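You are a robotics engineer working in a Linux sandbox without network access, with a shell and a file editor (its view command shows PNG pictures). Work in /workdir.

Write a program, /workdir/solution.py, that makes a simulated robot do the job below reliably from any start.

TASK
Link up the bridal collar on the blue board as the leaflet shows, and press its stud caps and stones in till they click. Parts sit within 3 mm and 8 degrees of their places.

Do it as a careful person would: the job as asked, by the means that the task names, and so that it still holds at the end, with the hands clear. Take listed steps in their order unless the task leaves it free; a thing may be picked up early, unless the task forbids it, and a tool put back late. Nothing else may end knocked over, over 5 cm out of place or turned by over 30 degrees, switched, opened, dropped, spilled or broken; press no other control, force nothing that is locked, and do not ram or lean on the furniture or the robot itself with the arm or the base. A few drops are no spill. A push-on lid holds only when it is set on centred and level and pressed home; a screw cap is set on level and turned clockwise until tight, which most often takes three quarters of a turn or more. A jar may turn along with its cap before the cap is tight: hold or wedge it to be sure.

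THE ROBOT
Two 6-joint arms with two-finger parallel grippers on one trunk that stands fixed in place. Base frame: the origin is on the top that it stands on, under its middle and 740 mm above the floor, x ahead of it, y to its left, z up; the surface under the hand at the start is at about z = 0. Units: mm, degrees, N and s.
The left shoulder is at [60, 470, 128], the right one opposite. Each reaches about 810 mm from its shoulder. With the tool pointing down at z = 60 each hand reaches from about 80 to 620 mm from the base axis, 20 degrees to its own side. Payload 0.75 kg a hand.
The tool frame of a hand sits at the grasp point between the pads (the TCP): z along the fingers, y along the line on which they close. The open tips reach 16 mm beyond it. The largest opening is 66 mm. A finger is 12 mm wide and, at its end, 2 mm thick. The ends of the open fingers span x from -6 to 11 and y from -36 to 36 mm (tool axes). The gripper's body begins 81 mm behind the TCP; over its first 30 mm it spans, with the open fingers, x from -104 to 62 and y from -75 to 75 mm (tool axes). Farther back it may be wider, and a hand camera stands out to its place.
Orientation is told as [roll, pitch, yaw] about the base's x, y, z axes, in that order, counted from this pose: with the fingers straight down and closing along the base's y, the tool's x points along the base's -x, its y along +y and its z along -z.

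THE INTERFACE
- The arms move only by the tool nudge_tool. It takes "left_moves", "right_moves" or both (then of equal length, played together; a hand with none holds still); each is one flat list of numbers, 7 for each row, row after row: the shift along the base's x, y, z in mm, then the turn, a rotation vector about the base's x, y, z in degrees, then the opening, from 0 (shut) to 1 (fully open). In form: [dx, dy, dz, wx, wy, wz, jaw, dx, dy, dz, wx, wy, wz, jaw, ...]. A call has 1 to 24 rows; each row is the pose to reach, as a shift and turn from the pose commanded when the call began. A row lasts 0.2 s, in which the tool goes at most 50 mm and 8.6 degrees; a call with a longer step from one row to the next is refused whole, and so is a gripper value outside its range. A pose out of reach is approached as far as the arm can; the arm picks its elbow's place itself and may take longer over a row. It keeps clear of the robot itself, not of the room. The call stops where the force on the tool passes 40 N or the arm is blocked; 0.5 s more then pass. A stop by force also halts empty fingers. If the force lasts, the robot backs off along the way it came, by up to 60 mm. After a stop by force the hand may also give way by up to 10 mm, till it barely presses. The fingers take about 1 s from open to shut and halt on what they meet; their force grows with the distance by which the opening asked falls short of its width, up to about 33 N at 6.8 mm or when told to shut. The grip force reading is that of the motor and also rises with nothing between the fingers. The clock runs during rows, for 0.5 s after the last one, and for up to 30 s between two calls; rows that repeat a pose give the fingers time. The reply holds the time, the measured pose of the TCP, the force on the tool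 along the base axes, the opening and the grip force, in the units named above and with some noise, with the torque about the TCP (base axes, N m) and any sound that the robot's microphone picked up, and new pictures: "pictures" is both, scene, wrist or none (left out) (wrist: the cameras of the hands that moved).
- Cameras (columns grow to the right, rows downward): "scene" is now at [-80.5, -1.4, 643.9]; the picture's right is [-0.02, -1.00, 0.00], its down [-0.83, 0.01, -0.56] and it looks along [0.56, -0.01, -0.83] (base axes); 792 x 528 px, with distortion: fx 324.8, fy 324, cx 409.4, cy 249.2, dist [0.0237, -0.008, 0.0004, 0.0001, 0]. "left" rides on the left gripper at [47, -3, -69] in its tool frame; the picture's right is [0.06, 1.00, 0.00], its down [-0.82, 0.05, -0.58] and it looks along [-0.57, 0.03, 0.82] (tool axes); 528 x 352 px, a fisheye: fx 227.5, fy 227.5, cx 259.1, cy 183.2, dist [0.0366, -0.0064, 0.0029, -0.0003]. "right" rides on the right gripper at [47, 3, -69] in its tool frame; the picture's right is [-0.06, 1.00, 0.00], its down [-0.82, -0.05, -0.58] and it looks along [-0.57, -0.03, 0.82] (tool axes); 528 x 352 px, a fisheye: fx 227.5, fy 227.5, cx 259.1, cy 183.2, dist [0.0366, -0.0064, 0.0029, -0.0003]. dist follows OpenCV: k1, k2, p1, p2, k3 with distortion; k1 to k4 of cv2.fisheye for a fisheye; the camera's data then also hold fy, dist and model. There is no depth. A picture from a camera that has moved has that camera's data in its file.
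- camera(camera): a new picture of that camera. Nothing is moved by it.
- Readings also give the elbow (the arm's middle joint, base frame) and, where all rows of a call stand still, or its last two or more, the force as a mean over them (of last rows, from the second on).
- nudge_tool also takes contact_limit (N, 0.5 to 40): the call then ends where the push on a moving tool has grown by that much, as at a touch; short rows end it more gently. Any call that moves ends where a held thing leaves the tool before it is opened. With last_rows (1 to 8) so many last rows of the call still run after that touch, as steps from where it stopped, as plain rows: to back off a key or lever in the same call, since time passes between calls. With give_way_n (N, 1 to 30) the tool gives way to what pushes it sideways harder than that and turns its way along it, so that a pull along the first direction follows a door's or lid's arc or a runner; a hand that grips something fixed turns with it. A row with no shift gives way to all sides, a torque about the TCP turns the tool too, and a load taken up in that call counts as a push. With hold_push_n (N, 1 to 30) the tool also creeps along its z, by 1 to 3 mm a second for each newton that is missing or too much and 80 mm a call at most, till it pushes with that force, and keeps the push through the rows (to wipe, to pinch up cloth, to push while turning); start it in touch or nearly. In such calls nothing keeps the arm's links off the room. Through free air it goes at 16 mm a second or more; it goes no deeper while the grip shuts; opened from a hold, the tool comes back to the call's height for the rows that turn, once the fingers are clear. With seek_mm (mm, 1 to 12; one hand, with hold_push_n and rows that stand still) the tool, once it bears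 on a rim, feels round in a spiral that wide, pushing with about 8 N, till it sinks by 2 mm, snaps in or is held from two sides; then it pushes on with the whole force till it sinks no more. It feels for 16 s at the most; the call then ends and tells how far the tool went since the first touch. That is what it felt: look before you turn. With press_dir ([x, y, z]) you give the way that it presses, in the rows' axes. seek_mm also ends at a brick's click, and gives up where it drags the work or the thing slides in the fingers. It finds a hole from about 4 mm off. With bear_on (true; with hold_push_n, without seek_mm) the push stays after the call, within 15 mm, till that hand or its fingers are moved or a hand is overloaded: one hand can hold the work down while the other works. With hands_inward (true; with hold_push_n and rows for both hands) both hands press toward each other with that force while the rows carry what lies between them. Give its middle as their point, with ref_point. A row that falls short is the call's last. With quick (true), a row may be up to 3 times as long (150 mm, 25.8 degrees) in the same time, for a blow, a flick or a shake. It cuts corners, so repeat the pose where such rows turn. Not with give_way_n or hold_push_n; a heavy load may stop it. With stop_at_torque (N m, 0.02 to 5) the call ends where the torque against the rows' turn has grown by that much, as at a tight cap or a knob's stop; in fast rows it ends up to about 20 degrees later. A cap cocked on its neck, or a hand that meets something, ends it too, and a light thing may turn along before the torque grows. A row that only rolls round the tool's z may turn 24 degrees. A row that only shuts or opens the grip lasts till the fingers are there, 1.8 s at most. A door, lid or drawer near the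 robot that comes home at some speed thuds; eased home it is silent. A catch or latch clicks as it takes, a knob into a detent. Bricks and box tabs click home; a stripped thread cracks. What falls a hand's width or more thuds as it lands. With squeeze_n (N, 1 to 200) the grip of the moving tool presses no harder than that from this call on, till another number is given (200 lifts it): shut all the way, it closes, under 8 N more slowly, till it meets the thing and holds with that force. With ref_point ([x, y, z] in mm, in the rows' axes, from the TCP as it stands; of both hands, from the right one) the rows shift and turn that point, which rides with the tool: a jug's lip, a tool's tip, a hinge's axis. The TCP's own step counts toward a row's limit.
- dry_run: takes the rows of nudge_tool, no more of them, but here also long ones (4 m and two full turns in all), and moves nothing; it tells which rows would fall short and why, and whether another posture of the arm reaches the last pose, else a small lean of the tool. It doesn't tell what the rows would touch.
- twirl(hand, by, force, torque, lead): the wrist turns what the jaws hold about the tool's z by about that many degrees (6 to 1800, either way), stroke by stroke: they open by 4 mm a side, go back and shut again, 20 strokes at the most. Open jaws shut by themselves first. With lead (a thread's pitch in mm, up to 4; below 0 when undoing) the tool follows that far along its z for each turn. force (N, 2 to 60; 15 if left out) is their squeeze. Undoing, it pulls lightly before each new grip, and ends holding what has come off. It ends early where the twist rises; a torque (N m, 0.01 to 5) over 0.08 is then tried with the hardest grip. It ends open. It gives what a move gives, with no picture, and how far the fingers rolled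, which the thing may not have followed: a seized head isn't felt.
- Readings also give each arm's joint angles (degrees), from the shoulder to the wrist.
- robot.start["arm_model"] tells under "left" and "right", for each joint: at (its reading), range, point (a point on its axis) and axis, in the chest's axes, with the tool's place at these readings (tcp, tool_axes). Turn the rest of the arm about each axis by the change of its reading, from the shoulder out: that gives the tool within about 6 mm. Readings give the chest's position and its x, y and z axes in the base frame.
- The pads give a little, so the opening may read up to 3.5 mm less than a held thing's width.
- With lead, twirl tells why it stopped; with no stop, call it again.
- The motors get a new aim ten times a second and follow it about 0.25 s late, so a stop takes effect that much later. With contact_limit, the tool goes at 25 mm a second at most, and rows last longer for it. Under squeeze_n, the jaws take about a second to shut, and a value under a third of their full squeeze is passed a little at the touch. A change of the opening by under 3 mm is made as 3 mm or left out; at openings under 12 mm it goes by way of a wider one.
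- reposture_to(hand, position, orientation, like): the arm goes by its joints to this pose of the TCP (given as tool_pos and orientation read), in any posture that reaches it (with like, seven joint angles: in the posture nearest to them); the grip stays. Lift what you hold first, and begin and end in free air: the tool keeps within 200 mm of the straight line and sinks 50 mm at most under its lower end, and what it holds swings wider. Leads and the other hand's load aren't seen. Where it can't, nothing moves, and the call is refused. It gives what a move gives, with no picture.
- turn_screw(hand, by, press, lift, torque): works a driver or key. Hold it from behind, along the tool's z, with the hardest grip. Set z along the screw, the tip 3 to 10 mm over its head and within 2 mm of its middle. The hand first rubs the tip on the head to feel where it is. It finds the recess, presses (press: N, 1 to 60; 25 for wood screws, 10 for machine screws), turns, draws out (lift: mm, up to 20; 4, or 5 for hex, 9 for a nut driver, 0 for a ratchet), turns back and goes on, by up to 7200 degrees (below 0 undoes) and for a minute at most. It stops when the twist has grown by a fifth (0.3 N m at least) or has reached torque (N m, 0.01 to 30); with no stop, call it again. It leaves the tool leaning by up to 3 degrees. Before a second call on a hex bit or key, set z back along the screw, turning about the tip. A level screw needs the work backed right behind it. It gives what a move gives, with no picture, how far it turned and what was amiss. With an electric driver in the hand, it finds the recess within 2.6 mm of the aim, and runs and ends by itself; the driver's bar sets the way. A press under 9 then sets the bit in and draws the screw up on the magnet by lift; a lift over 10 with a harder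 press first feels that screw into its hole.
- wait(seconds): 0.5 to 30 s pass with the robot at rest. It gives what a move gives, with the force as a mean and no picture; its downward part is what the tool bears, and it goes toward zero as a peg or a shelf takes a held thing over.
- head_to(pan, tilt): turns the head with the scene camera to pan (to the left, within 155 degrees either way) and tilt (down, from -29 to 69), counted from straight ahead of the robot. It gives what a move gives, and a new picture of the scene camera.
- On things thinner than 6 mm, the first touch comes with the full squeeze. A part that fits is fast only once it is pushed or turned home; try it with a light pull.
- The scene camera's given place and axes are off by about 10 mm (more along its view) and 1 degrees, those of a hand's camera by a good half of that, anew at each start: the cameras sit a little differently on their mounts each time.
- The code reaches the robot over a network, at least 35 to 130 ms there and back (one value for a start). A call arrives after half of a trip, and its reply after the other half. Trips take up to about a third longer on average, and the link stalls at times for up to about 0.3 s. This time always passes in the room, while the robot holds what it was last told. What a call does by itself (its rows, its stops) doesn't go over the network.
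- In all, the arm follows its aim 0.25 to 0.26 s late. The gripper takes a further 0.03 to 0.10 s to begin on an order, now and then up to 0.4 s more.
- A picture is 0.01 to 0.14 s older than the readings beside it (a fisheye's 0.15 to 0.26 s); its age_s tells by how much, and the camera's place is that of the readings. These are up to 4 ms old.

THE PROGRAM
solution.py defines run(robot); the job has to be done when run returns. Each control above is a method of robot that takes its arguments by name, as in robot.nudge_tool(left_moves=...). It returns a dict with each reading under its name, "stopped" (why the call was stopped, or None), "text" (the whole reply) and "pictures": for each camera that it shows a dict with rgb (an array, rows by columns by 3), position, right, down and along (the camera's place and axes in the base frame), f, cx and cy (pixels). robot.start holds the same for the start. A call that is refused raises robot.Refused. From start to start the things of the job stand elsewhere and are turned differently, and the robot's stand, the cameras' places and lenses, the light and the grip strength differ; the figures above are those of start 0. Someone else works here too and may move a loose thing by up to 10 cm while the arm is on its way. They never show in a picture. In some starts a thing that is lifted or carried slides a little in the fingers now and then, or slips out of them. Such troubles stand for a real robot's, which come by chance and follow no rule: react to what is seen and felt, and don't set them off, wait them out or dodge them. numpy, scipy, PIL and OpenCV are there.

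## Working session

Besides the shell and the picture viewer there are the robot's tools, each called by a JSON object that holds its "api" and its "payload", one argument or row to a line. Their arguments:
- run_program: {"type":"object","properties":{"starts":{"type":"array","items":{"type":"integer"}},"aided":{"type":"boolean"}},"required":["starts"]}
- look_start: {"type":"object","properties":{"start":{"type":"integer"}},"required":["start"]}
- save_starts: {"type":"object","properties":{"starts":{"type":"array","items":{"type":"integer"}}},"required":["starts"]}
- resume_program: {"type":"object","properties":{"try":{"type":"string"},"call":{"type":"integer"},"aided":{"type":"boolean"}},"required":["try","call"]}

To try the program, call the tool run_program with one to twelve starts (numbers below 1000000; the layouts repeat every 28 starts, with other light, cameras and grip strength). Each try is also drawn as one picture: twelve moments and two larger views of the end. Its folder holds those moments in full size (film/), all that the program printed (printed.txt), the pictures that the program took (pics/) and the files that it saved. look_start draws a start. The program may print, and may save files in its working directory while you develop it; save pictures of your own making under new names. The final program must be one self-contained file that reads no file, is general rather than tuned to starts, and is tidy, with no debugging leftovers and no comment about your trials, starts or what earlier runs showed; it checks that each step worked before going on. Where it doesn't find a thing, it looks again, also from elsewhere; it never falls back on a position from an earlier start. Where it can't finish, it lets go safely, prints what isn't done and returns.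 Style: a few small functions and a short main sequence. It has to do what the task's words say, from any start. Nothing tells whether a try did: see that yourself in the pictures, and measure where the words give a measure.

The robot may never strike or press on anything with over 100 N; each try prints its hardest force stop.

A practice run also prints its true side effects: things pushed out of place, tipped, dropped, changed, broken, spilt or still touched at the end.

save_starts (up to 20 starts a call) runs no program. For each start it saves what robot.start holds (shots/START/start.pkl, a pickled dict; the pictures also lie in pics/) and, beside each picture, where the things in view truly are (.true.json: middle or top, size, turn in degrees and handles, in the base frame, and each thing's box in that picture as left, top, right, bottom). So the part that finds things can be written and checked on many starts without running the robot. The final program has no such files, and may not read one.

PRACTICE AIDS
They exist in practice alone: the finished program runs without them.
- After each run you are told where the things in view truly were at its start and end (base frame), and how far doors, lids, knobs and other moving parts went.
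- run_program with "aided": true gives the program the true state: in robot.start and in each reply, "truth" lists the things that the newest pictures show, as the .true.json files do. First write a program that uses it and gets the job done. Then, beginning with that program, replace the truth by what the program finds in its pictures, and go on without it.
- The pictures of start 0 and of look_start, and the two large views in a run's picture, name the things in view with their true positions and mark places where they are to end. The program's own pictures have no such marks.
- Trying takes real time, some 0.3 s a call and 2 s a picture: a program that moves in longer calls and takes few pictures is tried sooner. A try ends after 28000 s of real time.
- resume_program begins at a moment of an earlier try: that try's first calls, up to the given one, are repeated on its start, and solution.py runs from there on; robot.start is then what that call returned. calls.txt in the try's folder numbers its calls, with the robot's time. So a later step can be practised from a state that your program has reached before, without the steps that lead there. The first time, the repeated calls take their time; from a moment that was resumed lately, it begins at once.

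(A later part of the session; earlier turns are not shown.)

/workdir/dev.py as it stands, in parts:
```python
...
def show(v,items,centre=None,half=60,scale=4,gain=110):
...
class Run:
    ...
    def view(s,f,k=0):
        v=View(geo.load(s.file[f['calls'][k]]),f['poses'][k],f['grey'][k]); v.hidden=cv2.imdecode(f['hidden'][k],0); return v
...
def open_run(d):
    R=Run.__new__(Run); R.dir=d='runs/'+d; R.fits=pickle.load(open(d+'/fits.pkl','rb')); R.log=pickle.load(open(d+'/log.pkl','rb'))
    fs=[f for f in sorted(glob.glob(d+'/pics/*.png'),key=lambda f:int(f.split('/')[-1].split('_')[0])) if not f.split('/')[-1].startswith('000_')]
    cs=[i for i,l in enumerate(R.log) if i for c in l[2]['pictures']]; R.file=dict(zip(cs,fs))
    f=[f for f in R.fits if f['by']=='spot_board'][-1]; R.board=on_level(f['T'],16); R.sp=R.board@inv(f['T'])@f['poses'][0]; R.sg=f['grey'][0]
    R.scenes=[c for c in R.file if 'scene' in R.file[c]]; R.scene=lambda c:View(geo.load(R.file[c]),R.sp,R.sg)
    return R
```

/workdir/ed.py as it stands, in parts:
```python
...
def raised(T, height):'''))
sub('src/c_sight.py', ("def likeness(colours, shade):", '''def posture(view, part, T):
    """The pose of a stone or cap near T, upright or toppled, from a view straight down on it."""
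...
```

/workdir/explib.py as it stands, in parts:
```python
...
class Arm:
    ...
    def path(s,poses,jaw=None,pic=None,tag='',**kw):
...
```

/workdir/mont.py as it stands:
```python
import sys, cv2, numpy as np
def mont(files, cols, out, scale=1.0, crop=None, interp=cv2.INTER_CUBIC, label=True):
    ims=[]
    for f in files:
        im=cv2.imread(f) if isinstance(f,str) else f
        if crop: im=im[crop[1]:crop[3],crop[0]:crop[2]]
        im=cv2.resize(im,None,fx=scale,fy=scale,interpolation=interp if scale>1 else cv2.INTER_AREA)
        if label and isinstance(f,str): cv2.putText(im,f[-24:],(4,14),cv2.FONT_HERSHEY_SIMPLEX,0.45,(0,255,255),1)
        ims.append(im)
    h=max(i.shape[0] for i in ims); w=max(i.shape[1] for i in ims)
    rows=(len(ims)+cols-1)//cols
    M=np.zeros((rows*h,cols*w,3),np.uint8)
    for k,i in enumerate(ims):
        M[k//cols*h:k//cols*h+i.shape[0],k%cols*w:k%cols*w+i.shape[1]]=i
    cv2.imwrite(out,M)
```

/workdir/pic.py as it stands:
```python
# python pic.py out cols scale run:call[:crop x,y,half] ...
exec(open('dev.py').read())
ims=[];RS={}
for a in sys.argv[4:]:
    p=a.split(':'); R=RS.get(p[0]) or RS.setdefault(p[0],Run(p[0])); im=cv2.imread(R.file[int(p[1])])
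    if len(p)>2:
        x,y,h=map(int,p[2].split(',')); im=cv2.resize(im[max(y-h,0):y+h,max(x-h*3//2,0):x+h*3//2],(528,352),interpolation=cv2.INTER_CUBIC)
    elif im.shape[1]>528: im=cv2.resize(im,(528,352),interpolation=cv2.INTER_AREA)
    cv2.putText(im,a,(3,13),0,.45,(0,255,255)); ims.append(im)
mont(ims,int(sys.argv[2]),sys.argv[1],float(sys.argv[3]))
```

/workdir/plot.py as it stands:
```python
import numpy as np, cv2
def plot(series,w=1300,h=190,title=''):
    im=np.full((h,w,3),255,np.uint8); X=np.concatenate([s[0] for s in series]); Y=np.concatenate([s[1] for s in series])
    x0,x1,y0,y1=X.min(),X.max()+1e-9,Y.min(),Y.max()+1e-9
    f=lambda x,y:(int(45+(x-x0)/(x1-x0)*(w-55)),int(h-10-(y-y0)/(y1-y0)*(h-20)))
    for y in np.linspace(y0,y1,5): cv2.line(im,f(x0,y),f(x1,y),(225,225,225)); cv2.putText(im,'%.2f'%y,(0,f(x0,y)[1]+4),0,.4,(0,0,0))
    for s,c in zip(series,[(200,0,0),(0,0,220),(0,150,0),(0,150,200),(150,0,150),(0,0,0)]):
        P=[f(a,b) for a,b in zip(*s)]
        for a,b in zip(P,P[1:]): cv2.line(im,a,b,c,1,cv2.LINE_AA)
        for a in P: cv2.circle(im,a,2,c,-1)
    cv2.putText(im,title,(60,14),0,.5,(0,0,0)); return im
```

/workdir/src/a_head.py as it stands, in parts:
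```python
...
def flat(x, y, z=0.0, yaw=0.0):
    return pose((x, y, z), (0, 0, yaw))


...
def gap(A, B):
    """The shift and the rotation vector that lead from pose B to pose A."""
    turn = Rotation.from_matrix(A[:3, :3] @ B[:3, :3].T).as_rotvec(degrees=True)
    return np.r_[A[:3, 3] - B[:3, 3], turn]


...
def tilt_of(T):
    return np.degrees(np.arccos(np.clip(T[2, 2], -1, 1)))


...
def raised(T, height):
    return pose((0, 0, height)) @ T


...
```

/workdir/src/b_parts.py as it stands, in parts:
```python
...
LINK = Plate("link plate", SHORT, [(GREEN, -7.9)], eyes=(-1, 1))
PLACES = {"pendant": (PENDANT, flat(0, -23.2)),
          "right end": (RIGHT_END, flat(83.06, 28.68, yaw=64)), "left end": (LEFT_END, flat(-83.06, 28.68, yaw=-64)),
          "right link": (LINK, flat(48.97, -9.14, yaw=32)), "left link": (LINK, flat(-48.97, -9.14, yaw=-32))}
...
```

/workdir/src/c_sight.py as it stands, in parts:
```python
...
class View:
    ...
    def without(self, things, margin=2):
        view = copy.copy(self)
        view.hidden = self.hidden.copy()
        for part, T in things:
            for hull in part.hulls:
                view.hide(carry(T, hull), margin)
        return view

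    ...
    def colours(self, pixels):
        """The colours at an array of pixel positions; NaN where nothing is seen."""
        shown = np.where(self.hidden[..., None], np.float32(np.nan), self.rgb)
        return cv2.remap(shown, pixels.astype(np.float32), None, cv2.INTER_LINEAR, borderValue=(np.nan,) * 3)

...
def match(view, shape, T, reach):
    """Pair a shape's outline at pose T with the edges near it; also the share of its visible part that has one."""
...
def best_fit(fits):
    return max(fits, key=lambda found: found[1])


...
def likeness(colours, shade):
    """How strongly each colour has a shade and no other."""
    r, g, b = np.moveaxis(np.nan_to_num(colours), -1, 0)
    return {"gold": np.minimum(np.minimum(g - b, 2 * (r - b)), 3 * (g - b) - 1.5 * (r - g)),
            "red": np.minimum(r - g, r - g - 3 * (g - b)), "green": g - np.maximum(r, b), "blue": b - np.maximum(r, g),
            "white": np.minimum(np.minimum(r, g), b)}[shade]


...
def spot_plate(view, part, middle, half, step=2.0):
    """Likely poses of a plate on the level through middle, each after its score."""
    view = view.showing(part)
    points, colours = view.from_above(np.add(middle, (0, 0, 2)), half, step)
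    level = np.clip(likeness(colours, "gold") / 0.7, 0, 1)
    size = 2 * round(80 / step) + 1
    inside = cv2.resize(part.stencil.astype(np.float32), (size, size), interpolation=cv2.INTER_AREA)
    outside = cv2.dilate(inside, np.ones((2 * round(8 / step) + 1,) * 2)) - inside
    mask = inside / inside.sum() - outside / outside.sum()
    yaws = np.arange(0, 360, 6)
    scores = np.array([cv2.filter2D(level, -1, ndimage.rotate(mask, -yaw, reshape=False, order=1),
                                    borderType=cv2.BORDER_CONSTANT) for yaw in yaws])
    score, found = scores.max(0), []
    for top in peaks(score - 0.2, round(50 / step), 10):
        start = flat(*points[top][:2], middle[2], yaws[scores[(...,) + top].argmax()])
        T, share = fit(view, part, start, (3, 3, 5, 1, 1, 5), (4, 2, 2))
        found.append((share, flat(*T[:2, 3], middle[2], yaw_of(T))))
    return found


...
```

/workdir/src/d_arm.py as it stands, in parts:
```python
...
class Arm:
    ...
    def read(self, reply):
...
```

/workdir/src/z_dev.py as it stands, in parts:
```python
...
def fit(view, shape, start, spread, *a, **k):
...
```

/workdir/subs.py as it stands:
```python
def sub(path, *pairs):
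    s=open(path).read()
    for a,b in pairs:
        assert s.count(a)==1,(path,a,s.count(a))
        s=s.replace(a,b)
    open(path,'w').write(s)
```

View /workdir/v/a.png

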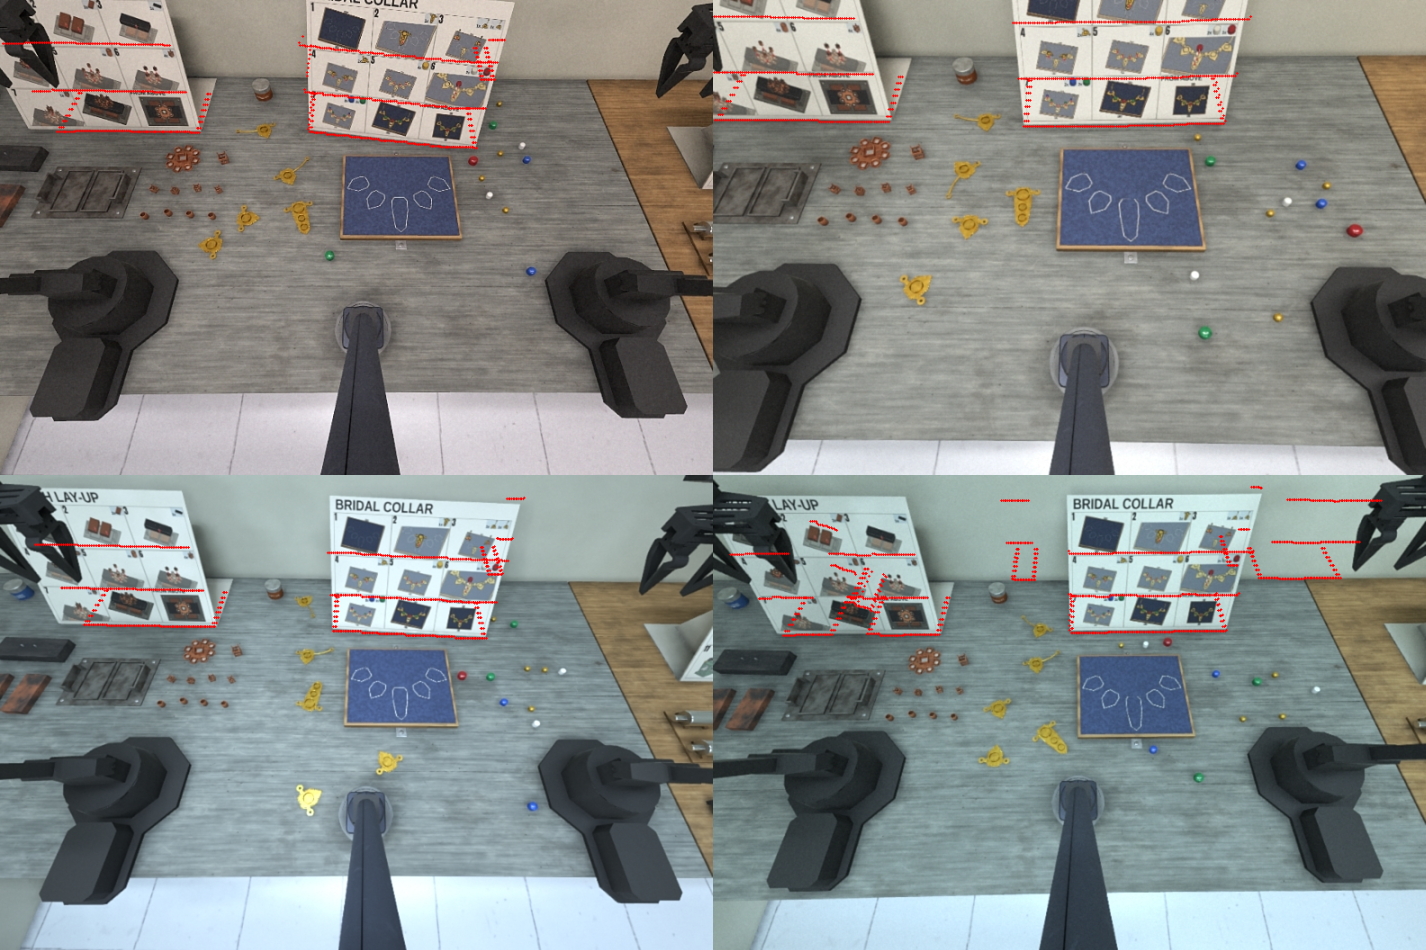

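```bash
cd /workdir && awk -F'[][]' '$2>=200 && $2<=340' runs/031_start2/notes.txt | cut -c1-170 | grep -v "board in"; python pic.py v/a.png 3 0.9 031_start2:212 031_start2:249 031_start2:272 031_start2:330 2>&1 | tail -1
```

```text
[200] at grasp [ 0.74 -0.38  1.15  0.06 -0.16  0.01]
[201] in hand link plate [-0.75  0.18 -0.04  0.37  0.14 -0.05] 0.95 20.7
[206] in hand link plate [-0.08 -0.17 -0.18 -0.29  0.2  -0.28] 0.94 20.7
[206] refresh pendant [ 0.17 -0.6  -0.03 -0.01 -0.02  0.34] 0.8
[206] refresh right end [-0.36 -0.61 -0.01  0.05  0.08 -0.06] 0.89
[206] refresh left end [0. 0. 0. 0. 0. 0.] 0.0
[206] studs apart 53.48
[206] INJECT link plate rim
[212] measure link plate [251.46 -72.23  16.58   0.32  -0.12 -56.61] 0.33
[212] TROUBLE the right link is not seen in its place
[217] studs apart 53.48
[217] plan link plate right 0.54 lean 0.0 direct
[219] loose link plate [(np.float64(0.59), 248.0, -72.0, 16.0)]
[219] measure link plate [247.76 -71.5   16.97   1.21  -0.09 -56.24] 0.53
[221] loose link plate [(np.float64(0.87), 234.0, 259.0, 0.0), (np.float64(0.73), 251.0, -73.0, 16.0)]
[221] plan link plate left 5.69 lean 0.0 relay
[223] loose link plate [(np.float64(0.99), 234.0, 258.0, 0.0)]
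[223] measure link plate [233.62 258.01  -1.02   1.05  -0.27 -69.18] 0.99
[223] plan link plate left 5.9 lean 1.02 relay
[225] measure link plate [233.67 257.7   -0.46   1.02  -0.42 -69.23] 0.96
[227] at grasp [ 0.48 -0.77  0.66  0.02  0.09  0.18]
[228] in hand link plate [ 0.   -0.24  0.17 -0.53 -0.15 -0.18] 0.93 20.7
[232] in hand link plate [-0.13  0.1   0.27  0.22 -0.11  0.24] 0.93 20.7
[236] plan link plate right 0.24 lean 0.0 direct
[239] loose link plate [(np.float64(0.99), 206.0, 32.0, 16.0)]
[239] measure link plate [206.21  32.1   14.7    0.36  -0.78 -89.47] 0.99
[239] plan link plate right 0.4 lean 0.77 direct
[243] measure link plate [206.64  31.97  15.54   0.46  -0.88 -89.69] 0.96
[245] at grasp [-0.11 -0.78  1.42  0.19 -0.18 -0.05]
[246] in hand link plate [ 0.02  0.19 -0.35  0.38  0.   -0.24] 0.97 20.7
[249] in hand link plate [-0.05 -0.11  0.07 -0.51  0.22 -0.32] 0.64 20.7
[249] TROUBLE the right link is not seen well in the fingers
[252] in hand link plate [-0.11  0.01 -0.02  0.09  0.04  0.02] 0.95 20.7
[261] studs apart 53.48
[261] plan link plate right 0.25 lean 0.0 direct
[263] loose link plate [(np.float64(0.99), 202.0, 33.0, 16.0)]
[263] measure link plate [202.36  32.78  14.92   0.53  -0.68 -89.25] 0.99
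[263] plan link plate right 0.41 lean 0.78 direct
[266] measure link plate [202.99  32.71  15.61   0.44  -0.82 -89.56] 0.96
[268] at grasp [ 0.15  0.25  0.5  -0.05 -0.12 -0.13]
[269] in hand link plate [-0.16  0.17 -0.24  0.22  0.04 -0.01] 0.96 20.7
[272] in hand link plate [-0.07 -0.1   0.02 -0.23 -0.17 -0.22] 0.59 20.7
[272] TROUBLE the right link is not seen well in the fingers
[275] in hand link plate [-0.11 -0.   -0.08  0.11  0.02 -0.01] 0.95 20.7
[284] studs apart 53.48
[284] plan link plate right 0.25 lean 0.0 direct
[286] loose link plate [(np.float64(0.99), 202.0, 33.0, 16.0)]
[286] measure link plate [202.07  33.15  15.26   0.34  -0.77 -89.16] 0.99
[286] plan link plate right 0.4 lean 0.76 direct
[290] measure link plate [202.62  32.97  15.8    0.35  -0.93 -89.31] 0.97
[292] at grasp [ 0.53  1.12  0.59  0.08 -0.18 -0.13]
[293] in hand link plate [-0.21  0.19 -0.65  0.36 -0.18 -0.14] 0.97 20.7
[297] in hand link plate [ 0.02 -0.18 -0.03 -0.07 -0.21 -0.15] 0.58 20.7
[297] TROUBLE the right link is not seen well in the fingers
[302] in hand link plate [-0.13 -0.01  0.02  0.03 -0.    0.02] 0.95 20.7
[311] studs apart 53.48
[311] plan link plate right 0.25 lean 0.0 direct
[313] loose link plate [(np.float64(0.99), 201.0, 34.0, 16.0)]
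[313] measure link plate [201.36  33.85  15.08   0.48  -0.68 -88.93] 0.99
[313] plan link plate right 0.4 lean 0.75 direct
[317] measure link plate [201.99  34.04  15.7    0.48  -0.77 -89.06] 0.97
[319] at grasp [ 1.05  1.48  1.81  0.14 -0.1  -0.2 ]
[320] in hand link plate [-0.41  0.14 -0.4   0.28  0.07 -0.1 ] 0.95 20.7
[323] in hand link plate [ 0.18 -0.22 -0.07 -0.18 -0.73 -0.05] 0.66 20.7
[323] refresh pendant [ 0.36 -0.07 -0.    0.   -0.    0.02] 0.84
[323] refresh right end [ 0.2  -0.07 -0.12  0.06  0.12 -0.12] 0.91
[323] refresh left end [0. 0. 0. 0. 0. 0.] 0.0
[323] studs apart 53.36
[331] land [0. 0.] [ 1.43  2.55 16.5   1.06 -0.61  0.03] [-0.6 -5.2 35. ]
[332] land [0. 0.] [ 1.59  3.67 16.39  1.44 -0.79  0.12] [-1.6 -2.9 36.8]
[333] REPLY t=516.2 ['the right tool went since the first touch: [1.3, -4.8, -7.5]', 'stopped in row 2 (right hand): it sank and bears again, or is held from two sides; t
[333] land [0. 0.] [ 2.26 -1.01  8.92  1.08  0.38  0.92] [ 0.  -0.6  4. ]
[335] land [0. 0.] [ 0.04  2.15  7.96  0.48 -0.18  0.22] [-0.3  1.1 13.9]
[336] land [0. 0.] [ 0.2   2.26  7.95  0.77 -0.08  0.22] [-0.7 -1.  16.3]
[337] REPLY t=529.4 ['the right tool went since the first touch: [-13.3, 3.5, 0.0]']
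[338] land [0. 0.] [-13.16   5.17   7.7   -0.24  -0.47   0.13] [-0.9 -2.1  9.6]
[338] TROUBLE the link plate does not go down into its place
KeyError: 330
```

```bash
cd /workdir && awk -F'[][]' '$2>=229 && $2<=250' runs/031_start16/notes.txt | cut -c1-170 | grep -v "board in";  grep -E "loose link plate \[\(|measure" runs/031_start16/notes.txt | awk -F'[][]' '$2>=280' | cut -c1-150| head; python pic.py v/a.png 3 0.9 031_start2:212 031_start2:219 031_start2:221:264,130,70 031_start16:238 031_start16:240:264,130,70 2>&1 | tail -1; awk -F'[][]' '$2>=380' runs/031_start21/notes.txt | grep -v "stops so far: [0-9], the hardest at [0-9]* N'\]$" | grep -E "INJECT|TROUBLE|TAKE|RIGHT|REPLY|stray" | cut -c1-230 | head -30
```

```text
[229] in hand link plate [-0.06  0.13 -0.06  0.09 -0.48  0.05] 0.93 20.9
[229] refresh pendant [ 0.29 -0.57  0.08  0.06  0.    0.49] 0.97
[229] refresh right end [ 0.74 -1.05  0.02 -0.01  0.03  0.11] 0.85
[229] refresh left end [0. 0. 0. 0. 0. 0.] 0.0
[229] studs apart 51.38
[229] INJECT link plate over
[231] TROUBLE injected
[236] studs apart 51.38
[236] plan link plate right 1.62 lean 0.0 direct
[238] loose link plate []
[240] loose link plate [(np.float64(0.88), 251.0, 207.0, 0.0), (np.float64(0.63), 330.0, 24.0, 16.0)]
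[240] plan link plate left 6.03 lean 0.0 relay
[242] loose link plate [(np.float64(0.99), 249.0, 205.0, 0.0)]
[242] measure link plate [248.5  204.92  -1.32   0.75  -0.43 -94.79] 0.99
[242] plan link plate left 6.19 lean 0.77 relay
[244] measure link plate [248.46 204.66  -1.34   0.64  -0.38 -94.75] 0.95
[246] at grasp [-1.22 -0.46  0.54 -0.17  0.39 -0.16]
[247] in hand link plate [-0.11 -0.14  0.71 -0.26 -0.07  0.47] 0.95 20.9
[281] loose link plate [(np.float64(0.62), 330.0, 24.0, 16.0)]
[283] loose link plate [(np.float64(0.74), 326.0, 22.0, 16.0)]
[283] measure link plate [325.61  21.55  18.94  -0.55  -0.57 -61.07] 0.64
[285] loose link plate [(np.float64(0.67), 330.0, 24.0, 16.0)]
[286] loose link plate [(np.float64(0.62), 330.0, 24.0, 16.0)]
[308] loose link plate [(np.float64(0.57), 331.0, 51.0, 0.0), (np.float64(0.56), 326.0, 34.0, 16.0)]
[311] loose link plate [(np.float64(0.67), 325.0, 21.0, 16.0)]
[311] measure link plate [325.11  21.42  17.09  -0.23   0.06 -62.78] 0.67
[320] loose link plate [(np.float64(0.58), 330.0, 24.0, 16.0)]
[322] loose link plate [(np.float64(0.74), 326.0, 22.0, 16.0)]
[494] INJECT white stone hover
[496] TROUBLE injected
[502] stray [(array([304.,  25.,  25.]), np.float32(0.19)), (array([264., -98.,  25.]), np.float32(0.18)), (array([251., -56.,  25.]), np.float32(0.15))]
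[536] RIGHTING white stone right 20.37 90.0 90.0
[555] RIGHTING white stone right 14.55 90.0 20.0
[580] INJECT white stone hover
[582] TROUBLE injected
[588] stray [(array([205., -73.,  25.]), np.float32(0.96)), (array([304.,  25.,  25.]), np.float32(0.2)), (array([ 267., -103.,   25.]), np.float32(0.09))]
[598] REPLY t=893.0 ['stops so far: 1, the hardest at 41 N', 'stopped in row 4 (right hand): the force on the tool passed its limit at 41 N (the readings are from after the stop); the commanded pose is now the measured one']
[598] TROUBLE the right arm was stopped: stopped in row 4 (right hand): the force on the tool passed its limit at 41 N (the readings are from after the stop); the commanded pose is now the measured one
[604] stray [(array([205., -73.,  25.]), np.float32(0.96)), (array([261., -88.,  25.]), np.float32(0.36)), (array([238., -56.,  25.]), np.float32(0.26))]
[619] stray [(array([205., -73.,  25.]), np.float32(0.97)), (array([262., -59.,  25.]), np.float32(0.41)), (array([261., -99.,  25.]), np.float32(0.31))]
[619] TAKE OFF white stone [204.99 -72.9   25.  ] 1.5
[635] TROUBLE the white stone has not clicked in
[641] stray [(array([ 223., -168.,   25.]), np.float32(0.92)), (array([359.,  21.,  25.]), np.float32(0.67)), (array([ 261., -101.,   25.]), np.float32(0.63))]
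[645] RIGHTING white stone right 14.76 90.0 20.0
[685] stray [(array([206., -75.,  25.]), np.float32(0.97)), (array([359.,  21.,  25.]), np.float32(0.67)), (array([ 288., -146.,   25.]), np.float32(0.58))]
[685] TAKE OFF white stone [205.99 -74.9   25.  ] 1.47
[701] TROUBLE the white stone has not clicked in
[707] stray [(array([ 219., -168.,   25.]), np.float32(0.94)), (array([ 262., -100.,   25.]), np.float32(0.73)), (array([359.,  21.,  25.]), np.float32(0.66))]
[707] TAKE OFF white stone [261.99 -99.9   28.5 ] 1.0
[728] REPLY t=1079.7 ['stops so far: 2, the hardest at 42 N', 'stopped in row 5 (right hand): the force on the tool passed its limit at 42 N (the readings are from after the stop); the commanded pose is now the measured one']
[728] TROUBLE the right arm was stopped: stopped in row 5 (right hand): the force on the tool passed its limit at 42 N (the readings are from after the stop); the commanded pose is now the measured one
[742] stray [(array([ 219., -167.,   25.]), np.float32(0.94)), (array([ 327., -158.,   25.]), np.float32(0.93)), (array([ 291., -166.,   25.]), np.float32(0.89))]
[742] TAKE OFF white stone [ 326.99 -157.9    21.  ] 5.01
[755] TROUBLE the white stone is not in the fingers
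[761] stray [(array([ 292., -167.,   25.]), np.float32(0.95)), (array([ 329., -159.,   25.]), np.float32(0.95)), (array([ 219., -167.,   25.]), np.float32(0.94))]
[761] TAKE OFF white stone [ 291.99 -166.9    25.  ] 1.5
[772] TROUBLE the white stone is not in the fingers
[778] stray [(array([ 328., -158.,   25.]), np.float32(0.94)), (array([ 219., -167.,   25.]), np.float32(0.94)), (array([ 292., -164.,   25.]), np.float32(0.92))]
```

```bash
cd /workdir && awk -F'[][]' '$2>=580 && $2<=645' runs/031_start21/notes.txt | grep -v "stops so far: [0-9], the hardest at [0-9]* N'\]$" | cut -c1-170; python - <<'E'
exec(open('dev.py').read())
R=open_run('031_start21')
for c in range(588,640):
    n,kw,r=R.log[c]
    tr=r.get('truth')
    print(c,n,r['right_tool_pos'],r['right_contact_force'],r['right_grip_width'],r.get('heard'),[(t['centre'],t.get('tilt')) for t in tr if 'white' in t['name'] or 'pendant' in t['name']] if tr and r['pictures'] else '') if c<606 or 618<c<632 else 0
E
python pic.py v/a.png 3 0.9 031_start2:212 031_start2:219 031_start2:221:264,130,70 031_start16:238 031_start16:283 031_start16:240:264,130,70
```

```text
[580] in hand white stone [ 0.14 -0.02  0.05 -0.    0.   -0.  ] 1.0 11.0
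[580] refresh pendant [ 0.51  0.43  0.17  0.01  0.02 -0.21] 0.97
[580] refresh right end [0. 0. 0. 0. 0. 0.] 0.0
[580] refresh left end [0. 0. 0. 0. 0. 0.] 0.0
[580] refresh right link [-0.25  0.54 -0.02 -0.01 -0.    0.09] 0.55
[580] refresh left link [-0.24  0.22  0.    0.    0.   -0.07] 0.38
[580] INJECT white stone hover
[582] TROUBLE injected
[588] stray [(array([205., -73.,  25.]), np.float32(0.96)), (array([304.,  25.,  25.]), np.float32(0.2)), (array([ 267., -103.,   25.]), np.float32(0.09))]
[593] bear 4 [-0.23 -0.32  3.49  0.23 -0.22 -0.09] [-0.4  0.2 16. ] False
[594] bear 11 [-0.23 -0.22  3.49  0.23 -0.22 -0.09] [ 0.2 -1.3 20.3] False
[595] bear 16 [-0.2  -0.23  3.37  0.23 -0.32 -0.09] [-0.2 -0.3 24.5] False
[596] bear 21 [-0.3  -0.2   3.27  0.33 -0.32 -0.09] [ 1.3  1.4 28.3] False
[597] bear 26 [-0.25 -0.16  3.2   0.44 -0.12  0.01] [ 1.3  3.8 34.1] False
[598] REPLY t=893.0 ['stops so far: 1, the hardest at 41 N', 'stopped in row 4 (right hand): the force on the tool passed its limit at 41 N (the readings are from after t
[598] TROUBLE the right arm was stopped: stopped in row 4 (right hand): the force on the tool passed its limit at 41 N (the readings are from after the stop); the command
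[604] stray [(array([205., -73.,  25.]), np.float32(0.96)), (array([261., -88.,  25.]), np.float32(0.36)), (array([238., -56.,  25.]), np.float32(0.26))]
[611] bear 4 [ 0.47  0.01  3.58  0.34 -0.22  0.11] [-0.3 -1.9 20. ] False
[612] bear 11 [ 0.61  0.15  3.36  0.54 -0.32  0.11] [-0.5  0.1 26.7] False
[613] bear 16 [ 0.71  0.06  3.36  0.54 -0.32  0.11] [-0.5 -3.7 23.8] False
[614] bear 21 [ 0.71  0.06  3.36  0.54 -0.32  0.11] [-0.3 -1.3 28.5] False
[615] bear 26 [ 0.74  0.05  3.25  0.54 -0.42  0.11] [ 1.5  3.  36.4] False
[616] bear 31 [ 0.74 -0.05  3.15  0.54 -0.42  0.11] [ 1.6  3.9 36.7] False
[619] stray [(array([205., -73.,  25.]), np.float32(0.97)), (array([262., -59.,  25.]), np.float32(0.41)), (array([261., -99.,  25.]), np.float32(0.31))]
[619] TAKE OFF white stone [204.99 -72.9   25.  ] 1.5
[624] at grasp [ 0.88  0.36  0.9  -0.11  0.05  0.11]
[625] in hand white stone [0.75 0.02 0.01 0.   0.   0.  ] 0.54 15.4
[635] TROUBLE the white stone has not clicked in
[641] stray [(array([ 223., -168.,   25.]), np.float32(0.92)), (array([359.,  21.,  25.]), np.float32(0.67)), (array([ 261., -101.,   25.]), np.float32(0.63))]
[641] plan white stone right 0.43 lean 0.0 direct
[643] loose white stone [(np.float32(1.56), 222.0, -165.0, 16.0)]
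[645] loose white stone [(np.float32(1.63), 221.0, -166.0, 16.0)]
[645] posture white stone 90 28.84 31.63 0.21
[645] measure white stone [ 228.02 -169.45   22.5  -114.     24.3   114.  ] 0.83
[645] RIGHTING white stone right 14.76 90.0 20.0Traceback (most recent call last):
  File "<stdin>", line 6, in <module>
KeyError: 'right_tool_pos'
```

View /workdir/v/a.png

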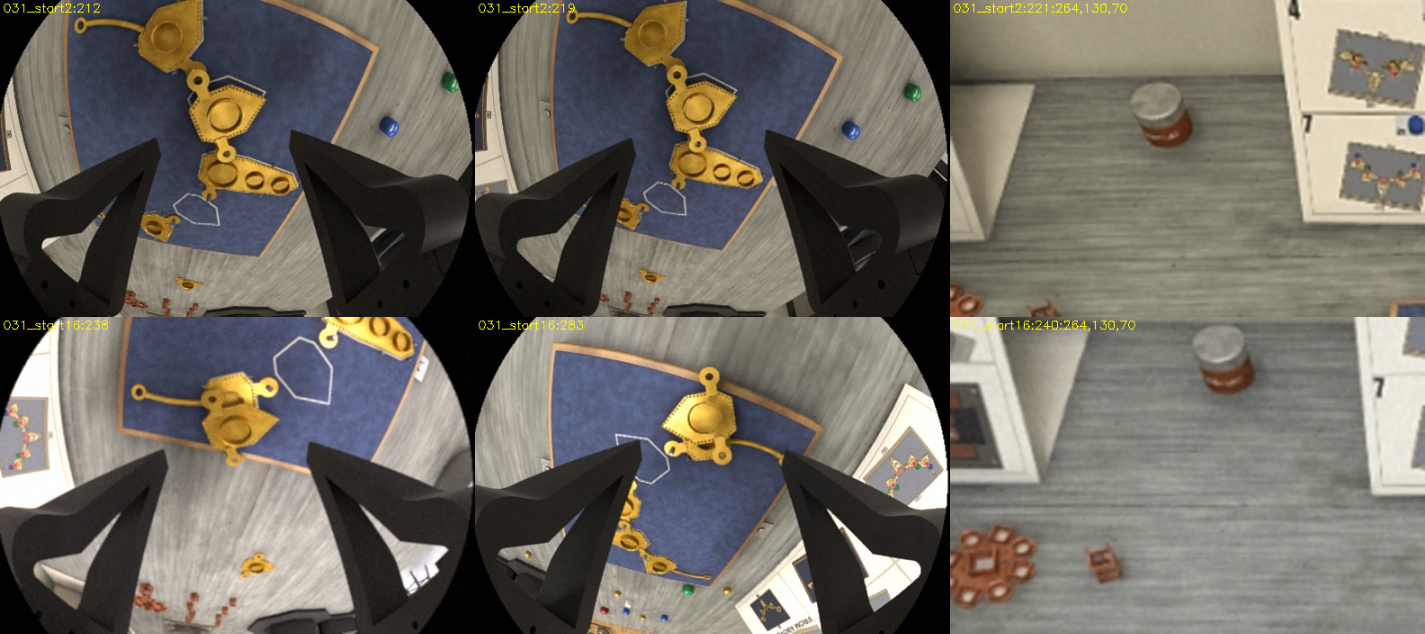

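```bash
cd /workdir && awk -F'[][]' '$2>=645 && $2<=702' runs/031_start21/notes.txt | grep -v "stops so far: [0-9], the hardest at [0-9]* N'\]$" | grep -v refresh| cut -c1-170; cat > t17.py <<'E'
import glob,re,numpy as np,collections,os
ok=[];bad=[]
for d in sorted(glob.glob('runs/02[2-9]*')+glob.glob('runs/03*')):
    if not os.path.exists(d+'/notes.txt'): continue
    seq=[]
    for l in open(d+'/notes.txt'):
        m=re.match(r'\[(\d+)\] bear (\d+) \[([^\]]*)\] \[([^\]]*)\] (\w+)',l)
        if m:
            if m[2]=='4': seq.append([])
            seq[-1].append((int(m[2]),float(m[3].split()[2]),m[5]=='True',float(m[4].split()[2])))
    for s in seq: (ok if s[-1][2] else bad).append((d[5:],s))
print(len(ok),collections.Counter(next(f for f,h,c,_ in s if c) for d,s in ok))
for d,s in ok:
    pre=[(f,h) for f,h,c,_ in s if not c]
    if pre and (max(h for f,h in pre)>2.2 or pre[-1][0]>=16): print('ok',d,[(f,h,c) for f,h,c,_ in s])
print('final',np.percentile([s[-1][1] for d,s in ok],[0,1,50,99,100]),'force',np.percentile([s[-1][3] for d,s in ok],[50,99,100]))
for d,s in bad: print('bad',d,[(f,h) for f,h,c,_ in s])
E
python t17.py
```

```text
[645] loose white stone [(np.float32(1.63), 221.0, -166.0, 16.0)]
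[645] posture white stone 90 28.84 31.63 0.21
[645] measure white stone [ 228.02 -169.45   22.5  -114.     24.3   114.  ] 0.83
[645] RIGHTING white stone right 14.76 90.0 20.0
[648] measure white stone [ 231.54 -170.29   22.5  -116.41   20.52  116.41] 0.85
[650] at grasp [-0.15 -1.19  0.74 -0.54 -0.08 -0.31]
[651] in hand white stone [-0.   -0.1   0.02 -0.   -0.    0.  ] 0.83 11.4
[658] plan white stone right 0.43 lean 0.0 direct
[660] loose white stone [(np.float32(1.38), 223.0, -159.0, 16.0)]
[662] loose white stone [(np.float32(1.49), 222.0, -160.0, 16.0)]
[662] posture white stone 0 35.88 35.88 0.06
[662] measure white stone [ 222.26 -160.08   16.      0.      0.      0.  ] 0.75
[662] plan white stone right 0.42 lean 0.0 direct
[664] measure white stone [ 222.36 -160.24   16.      0.      0.      0.  ] 0.7
[666] at grasp [-0.4   0.2   1.13  0.09 -0.2  -0.06]
[667] in hand white stone [-0.12  0.02 -0.02 -0.    0.    0.  ] 0.43 11.4
[670] in hand white stone [-0.1  -0.03 -0.01 -0.   -0.    0.  ] 0.75 11.4
[672] land [0. 0.] [ 0.47  0.29  3.01  0.23 -0.33  0.03] [ 1.2  0.  10.7]
[673] land [0. 0.] [ 1.28  0.87  1.9   0.43 -0.34 -0.07] [ 1.9  2.4 11.6]
[677] bear 4 [-0.34 -0.5   3.72  0.27 -0.01 -0.  ] [-1.7 -2.8 17. ] False
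[678] bear 11 [-0.38 -0.64  3.59  0.16 -0.21 -0.01] [-0.2 -0.4 20.2] False
[679] bear 16 [-0.28 -0.64  3.49  0.16 -0.21 -0.01] [-0.9 -1.2 25.9] False
[680] bear 21 [-0.27 -0.62  3.39  0.26 -0.21 -0.01] [-0.8 -1.2 29.8] False
[681] bear 26 [-0.37 -0.39  3.28  0.36 -0.21 -0.01] [-0.6  1.5 37.1] False
[682] bear 31 [-0.37 -0.38  3.28  0.36 -0.21 -0.11] [-1.6  0.5 33.1] False
[685] stray [(array([206., -75.,  25.]), np.float32(0.97)), (array([359.,  21.,  25.]), np.float32(0.67)), (array([ 288., -146.,   25.]), np.float32(0.58))]
[685] TAKE OFF white stone [205.99 -74.9   25.  ] 1.47
[690] at grasp [ 1.34 -1.32  0.9  -0.27  0.01 -0.18]
[691] in hand white stone [0.78 0.22 0.04 0.   0.   0.  ] 0.86 15.4
[701] TROUBLE the white stone has not clicked in
252 Counter({11: 142, 4: 78, 16: 30, 21: 2})
ok 026_start6 [(4, -0.85, False), (11, -1.05, False), (16, -1.15, False), (21, -11.21, True)]
ok 027_start28 [(4, 2.68, False), (11, 1.68, True)]
ok 027_start28 [(4, 2.62, False), (11, 1.74, True)]
ok 027_start38 [(4, 2.26, False), (11, 1.76, False), (16, 1.06, True)]
ok 027_start42 [(4, 0.89, False), (11, 0.49, False), (16, -0.01, False), (21, -0.43, True)]
ok 029_start26 [(4, 2.29, False), (11, 1.98, False), (16, 1.1, True)]
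ok 029_start35 [(4, 2.5, False), (11, 2.21, False), (16, 1.21, True)]
ok 029_start35 [(4, 2.62, False), (11, 1.42, True)]
ok 030_start6 [(4, 2.39, False), (11, 1.73, False), (16, 1.03, True)]
ok 031_start7 [(4, 2.33, False), (11, 1.42, True)]
final [-11.21    -0.809    0.365    1.8898   2.15  ] force [16.7   22.747 27.9  ]
bad 022_start1 [(4, 0.41), (11, 0.31)]
bad 022_start1 [(4, 0.6), (11, 0.5)]
bad 022_start1 [(4, 1.32), (11, 0.32)]
bad 022_start1 [(4, 0.47), (11, 0.46)]
bad 022_start1 [(4, 0.61), (11, 0.51)]
bad 022_start1 [(4, 1.5), (11, 1.11), (16, 0.12)]
bad 022_start1 [(4, 1.66), (11, 0.96)]
bad 022_start1 [(4, 1.21), (11, 0.41)]
bad 022_start1 [(4, 0.82), (11, 0.31)]
bad 022_start1 [(4, 1.05), (11, 0.75), (16, -0.36)]
bad 022_start1 [(4, 1.18), (11, 0.78), (16, 0.08)]
bad 022_start13 [(4, 0.76), (11, 0.86)]
bad 022_start13 [(4, 1.87), (11, 1.86)]
bad 022_start13 [(4, 1.45), (11, 0.42)]
bad 022_start13 [(4, 2.08), (11, 2.11)]
bad 022_start13 [(4, 1.73), (11, 0.58)]
bad 022_start13 [(4, 1.97), (11, 1.78)]
bad 022_start13 [(4, 1.72), (11, 0.94)]
bad 022_start13 [(4, 0.16), (11, 0.17)]
bad 022_start13 [(4, 0.91), (11, -0.49)]
bad 022_start13 [(4, 1.19), (11, 0.92), (16, 0.23)]
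bad 022_start13 [(4, 1.17), (11, 0.7), (16, 0.2)]
bad 022_start21 [(4, 1.17), (11, 1.18)]
bad 022_start21 [(4, 1.99), (11, 1.01)]
bad 022_start21 [(4, 1.71), (11, 0.71)]
bad 022_start23 [(4, 0.13), (11, 0.02)]
bad 022_start23 [(4, 0.32), (11, 0.21)]
bad 022_start23 [(4, 0.34), (11, 0.33)]
bad 022_start23 [(4, 1.24), (11, 0.14)]
bad 022_start23 [(4, 0.93), (11, -0.07)]
bad 022_start23 [(4, 1.22), (11, 0.11)]
bad 022_start23 [(4, 1.64), (11, 0.54)]
bad 022_start23 [(4, 0.94), (11, 0.73)]
bad 022_start23 [(4, 1.08), (11, 0.06)]
bad 022_start23 [(4, 0.77), (11, 0.67), (16, -0.24)]
bad 022_start23 [(4, 0.89), (11, -0.22)]
bad 022_start26 [(4, 0.7), (11, 0.6)]
bad 022_start26 [(4, 1.61), (11, 0.58)]
bad 022_start26 [(4, 1.81), (11, 1.81)]
bad 022_start5 [(4, 1.37), (11, 0.37)]
bad 022_start5 [(4, 0.2), (11, 0.21)]
bad 022_start5 [(4, 1.62), (11, 0.43)]
bad 022_start5 [(4, 0.35), (11, 0.35)]
bad 022_start5 [(4, 0.92), (11, 0.1)]
bad 022_start5 [(4, 0.9), (11, 0.19)]
bad 022_start5 [(4, 5.2)]
bad 022_start6 [(4, 0.39), (11, 0.39)]
bad 022_start6 [(4, 1.51), (11, 0.42)]
bad 022_start6 [(4, 1.63), (11, 0.73)]
bad 022_start6 [(4, 0.42), (11, 0.44)]
bad 022_start6 [(4, 1.73), (11, 1.25), (16, 0.34)]
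bad 022_start6 [(4, 1.32), (11, 1.02), (16, 0.12)]
bad 022_start6 [(4, 1.81), (11, 0.81)]
bad 022_start6 [(4, 1.41), (11, 0.91)]
bad 022_start6 [(4, 1.14), (11, 0.55), (16, -0.28)]
bad 022_start6 [(4, 0.96), (11, 0.05)]
bad 022_start6 [(4, 1.29), (11, 1.09), (16, -0.02)]
bad 026_start21 [(4, 3.25), (11, 3.14), (16, 3.14), (21, 3.04), (26, 2.94), (31, 3.04)]
bad 026_start21 [(4, 3.16), (11, 3.04), (16, 3.01), (21, 2.9), (26, 2.91), (31, 2.81)]
bad 026_start27 [(4, -2.07), (11, -4.25)]
bad 026_start6 [(4, 1.26), (11, -3.94)]
bad 030_start3 [(4, -0.17), (11, -0.22), (16, -0.33), (21, -0.32), (26, -0.44), (31, -0.44)]
bad 031_start11 [(4, -0.32), (11, -4.31)]
bad 031_start21 [(4, -3.53)]
bad 031_start21 [(4, 3.49), (11, 3.49), (16, 3.37), (21, 3.27), (26, 3.2)]
bad 031_start21 [(4, 3.58), (11, 3.36), (16, 3.36), (21, 3.36), (26, 3.25), (31, 3.15)]
bad 031_start21 [(4, 3.72), (11, 3.59), (16, 3.49), (21, 3.39), (26, 3.28), (31, 3.28)]
bad 031_start24 [(4, 4.22)]
bad 031_start24 [(4, 4.56)]
bad 031_start7 [(4, 3.55), (11, 3.55), (16, 3.48), (21, 3.48), (26, 3.37), (31, 3.37)]
bad 031_start7 [(4, 5.6)]
```

```bash
cd /workdir && cat > t18.py <<'E'
exec(open('dev.py').read())
import warnings; warnings.simplefilter('ignore')
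ims=[]
for n,calls,names in (('031_start2',(219,221),3),('031_start16',(238,240,283,311),3)):
    R=open_run(n); laid=[(p,R.board@m) for p,m in list(PLACES.values())[:names]]
    if n.endswith('16'): laid2=laid+[(LINK,R.board@PLACES['right link'][1])]
    for c in calls:
        L=laid if c<280 else laid2
        f=[f for f in R.fits if f['calls'][0]==c][0]; v=R.view(f).without(L)
        H=sorted(spot_plate(v,LINK,(*R.board[:2,3],16),130),key=lambda h:-h[0])
        print(n,c,[(round(s,2),gap(T,np.eye(4))[[0,1,5]].round()) for s,T in H[:3]])
        if 'scene' in R.file[c] or not H: continue
        T=H[0][1]
        o=[fit(v,LINK,T,(3,3,2,2,2,3))]+[fit(v,LINK,raised(T,z),(4,4,4,8,8,4),(10,6,3,2,2)) for z in (0,4,8)]
        for S,s in o: print('     ',gap(S,np.eye(4))[:3],round(tilt_of(S),1),round(s,2))
        tr=[(t['centre'],t['tilt']) for t in R.log[c][2]['truth'] if 'link' in t['name']]; print('   ',tr)
        ims.append(show(v,[(LINK,best_fit(o)[0])],T[:3,3],90,2))
mont(ims,4,'v/a.png',1)
E
python t18.py
```

```text
031_start2 219 [(np.float64(0.68), array([248., -71., -53.]))]
      [248.15 -71.01  18.74] 0.9 0.52
      [248.33 -71.7   22.57] 10.8 0.86
      [248.32 -72.2   24.03] 12.6 0.89
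      [248.32 -72.41  24.68] 13.4 0.94
    [([228.0, -83.0, 26.0], 14), ([219.0, 250.0, 4.0], 0)]
031_start2 221 [(np.float64(0.87), array([252., -74., -66.]))]
031_start16 238 [(np.float64(0.2), array([308.,  33.,  67.]))]
      [307.33  33.33  14.88] 0.6 0.18
      [308.35  32.27  14.69] 5.3 0.22
      [308.22  31.76  17.55] 7.3 0.24
      [308.54  29.89  20.96] 6.8 0.23
    [([316.0, 22.0, 26.0], 16), ([237.0, 211.0, 4.0], 0)]
031_start16 240 []
031_start16 283 [(np.float64(0.18), array([305.,  31.,  77.]))]
      [304.36  31.43  15.68] 0.2 0.18
      [304.94  31.31  14.12] 2.7 0.2
      [304.16  31.76  17.3 ] 6.1 0.19
      [305.49  31.13  19.09] 9.4 0.22
    [([316.0, 22.0, 26.0], 16), ([281.0, -136.0, 20.0], 0)]
031_start16 311 [(np.float64(0.18), array([302.,  32.,  79.]))]
      [302.27  31.73  14.98] 0.5 0.15
      [302.14  31.79  14.76] 2.7 0.18
      [303.24  32.52  18.7 ] 6.2 0.16
      [303.76  32.62  21.47] 5.4 0.14
    [([316.0, 22.0, 26.0], 16), ([281.0, -136.0, 20.0], 0)]
```

View /workdir/v/a.png

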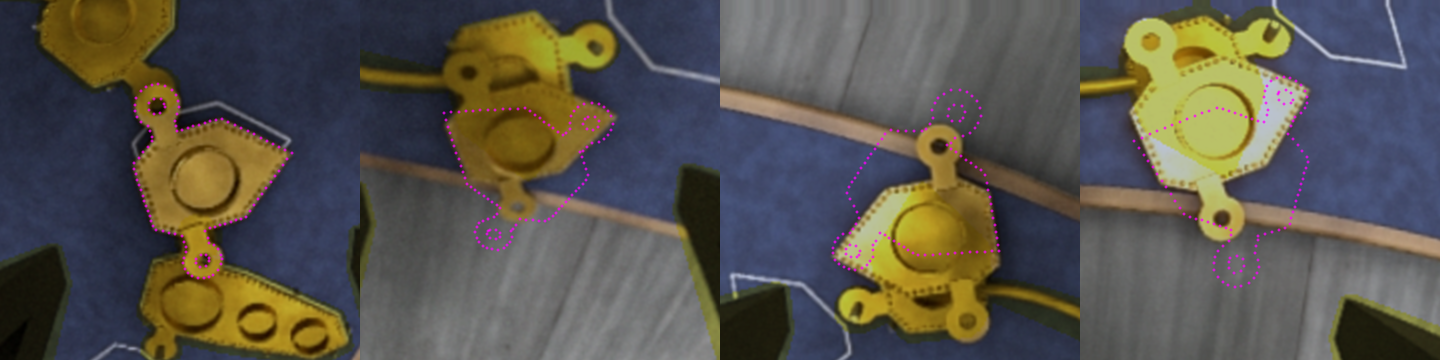

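```bash
cd /workdir && cat > /tmp/e.py <<'E'
from subs import sub
sub('src/c_sight.py',
('''    level = np.clip(likeness(colours, "gold") / 0.7, 0, 1)
''','''    level = np.where(np.isnan(colours[..., 0]), np.float32(0.5), np.clip(likeness(colours, "gold") / 0.7, 0, 1))
'''),
('''        start = flat(*points[top][:2], middle[2], yaws[scores[(...,) + top].argmax()])
        T, share = fit(view, part, start, (3, 3, 5, 1, 1, 5), (4, 2, 2))
''','''        start = flat(*points[top][:2], middle[2], yaws[scores[(...,) + top].argmax()])
        T, share = fit(view, part, start, (3, 3, 5, 6, 6, 5), (6, 4, 2, 2))
'''))
E
python /tmp/e.py; python t18.py
```

```text
031_start2 219 [(np.float64(0.84), array([248., -72., -55.])), (np.float64(0.0), array([297.,  -0., -24.])), (np.float64(0.0), array([155., -56., -36.]))]
      [247.75 -71.3   16.06] 0.6 0.62
      [248.32 -72.05  23.51] 12.1 0.88
      [248.32 -72.33  24.32] 13.1 0.94
      [248.32 -72.45  24.75] 13.5 0.95
    [([228.0, -83.0, 26.0], 14), ([219.0, 250.0, 4.0], 0)]
031_start2 221 [(np.float64(0.91), array([253., -73., -63.])), (np.float64(0.12), array([ 332., -121.,   91.])), (np.float64(0.06), array([326.,  72.,  91.]))]
031_start16 238 [(np.float64(0.97), array([326.,  21., -61.])), (np.float64(0.26), array([ 179., -102.,   72.])), (np.float64(0.0), array([193.,  32., -42.]))]
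      [325.39  22.16  15.69] 1.0 0.45
      [325.96  20.67  22.47] 16.1 0.97
      [325.95  20.41  23.15] 16.5 0.96
      [325.95  20.24  23.58] 16.9 0.96
    [([316.0, 22.0, 26.0], 16), ([237.0, 211.0, 4.0], 0)]
031_start16 240 [(np.float64(0.08), array([ 369., -182.,   90.])), (np.float64(0.05), array([371.,   9.,  90.])), (np.float64(0.0), array([ 233.,  -88., -102.]))]
031_start16 283 [(np.float64(0.96), array([326.,  22., -61.])), (np.float64(0.17), array([ 369., -182.,   89.])), (np.float64(0.14), array([ 325., -182.,  -31.]))]
      [325.65  21.56  17.84] 0.3 0.9
      [325.67  21.43  21.68] 9.2 0.99
      [325.63  21.52  22.38] 8.6 0.99
      [325.6   21.61  22.77] 7.6 0.99
    [([316.0, 22.0, 26.0], 16), ([281.0, -136.0, 20.0], 0)]
031_start16 311 [(np.float64(0.91), array([325.,  21., -62.])), (np.float64(0.07), array([ 191.,  -77., -144.])), (np.float64(0.0), array([ 405., -192.,   48.]))]
      [324.95  21.48  16.76] 0.7 0.78
      [325.39  21.79  20.37] 5.9 0.88
      [325.58  22.    21.82] 5.0 0.86
      [325.75  22.16  23.24] 4.9 0.81
    [([316.0, 22.0, 26.0], 16), ([281.0, -136.0, 20.0], 0)]
```

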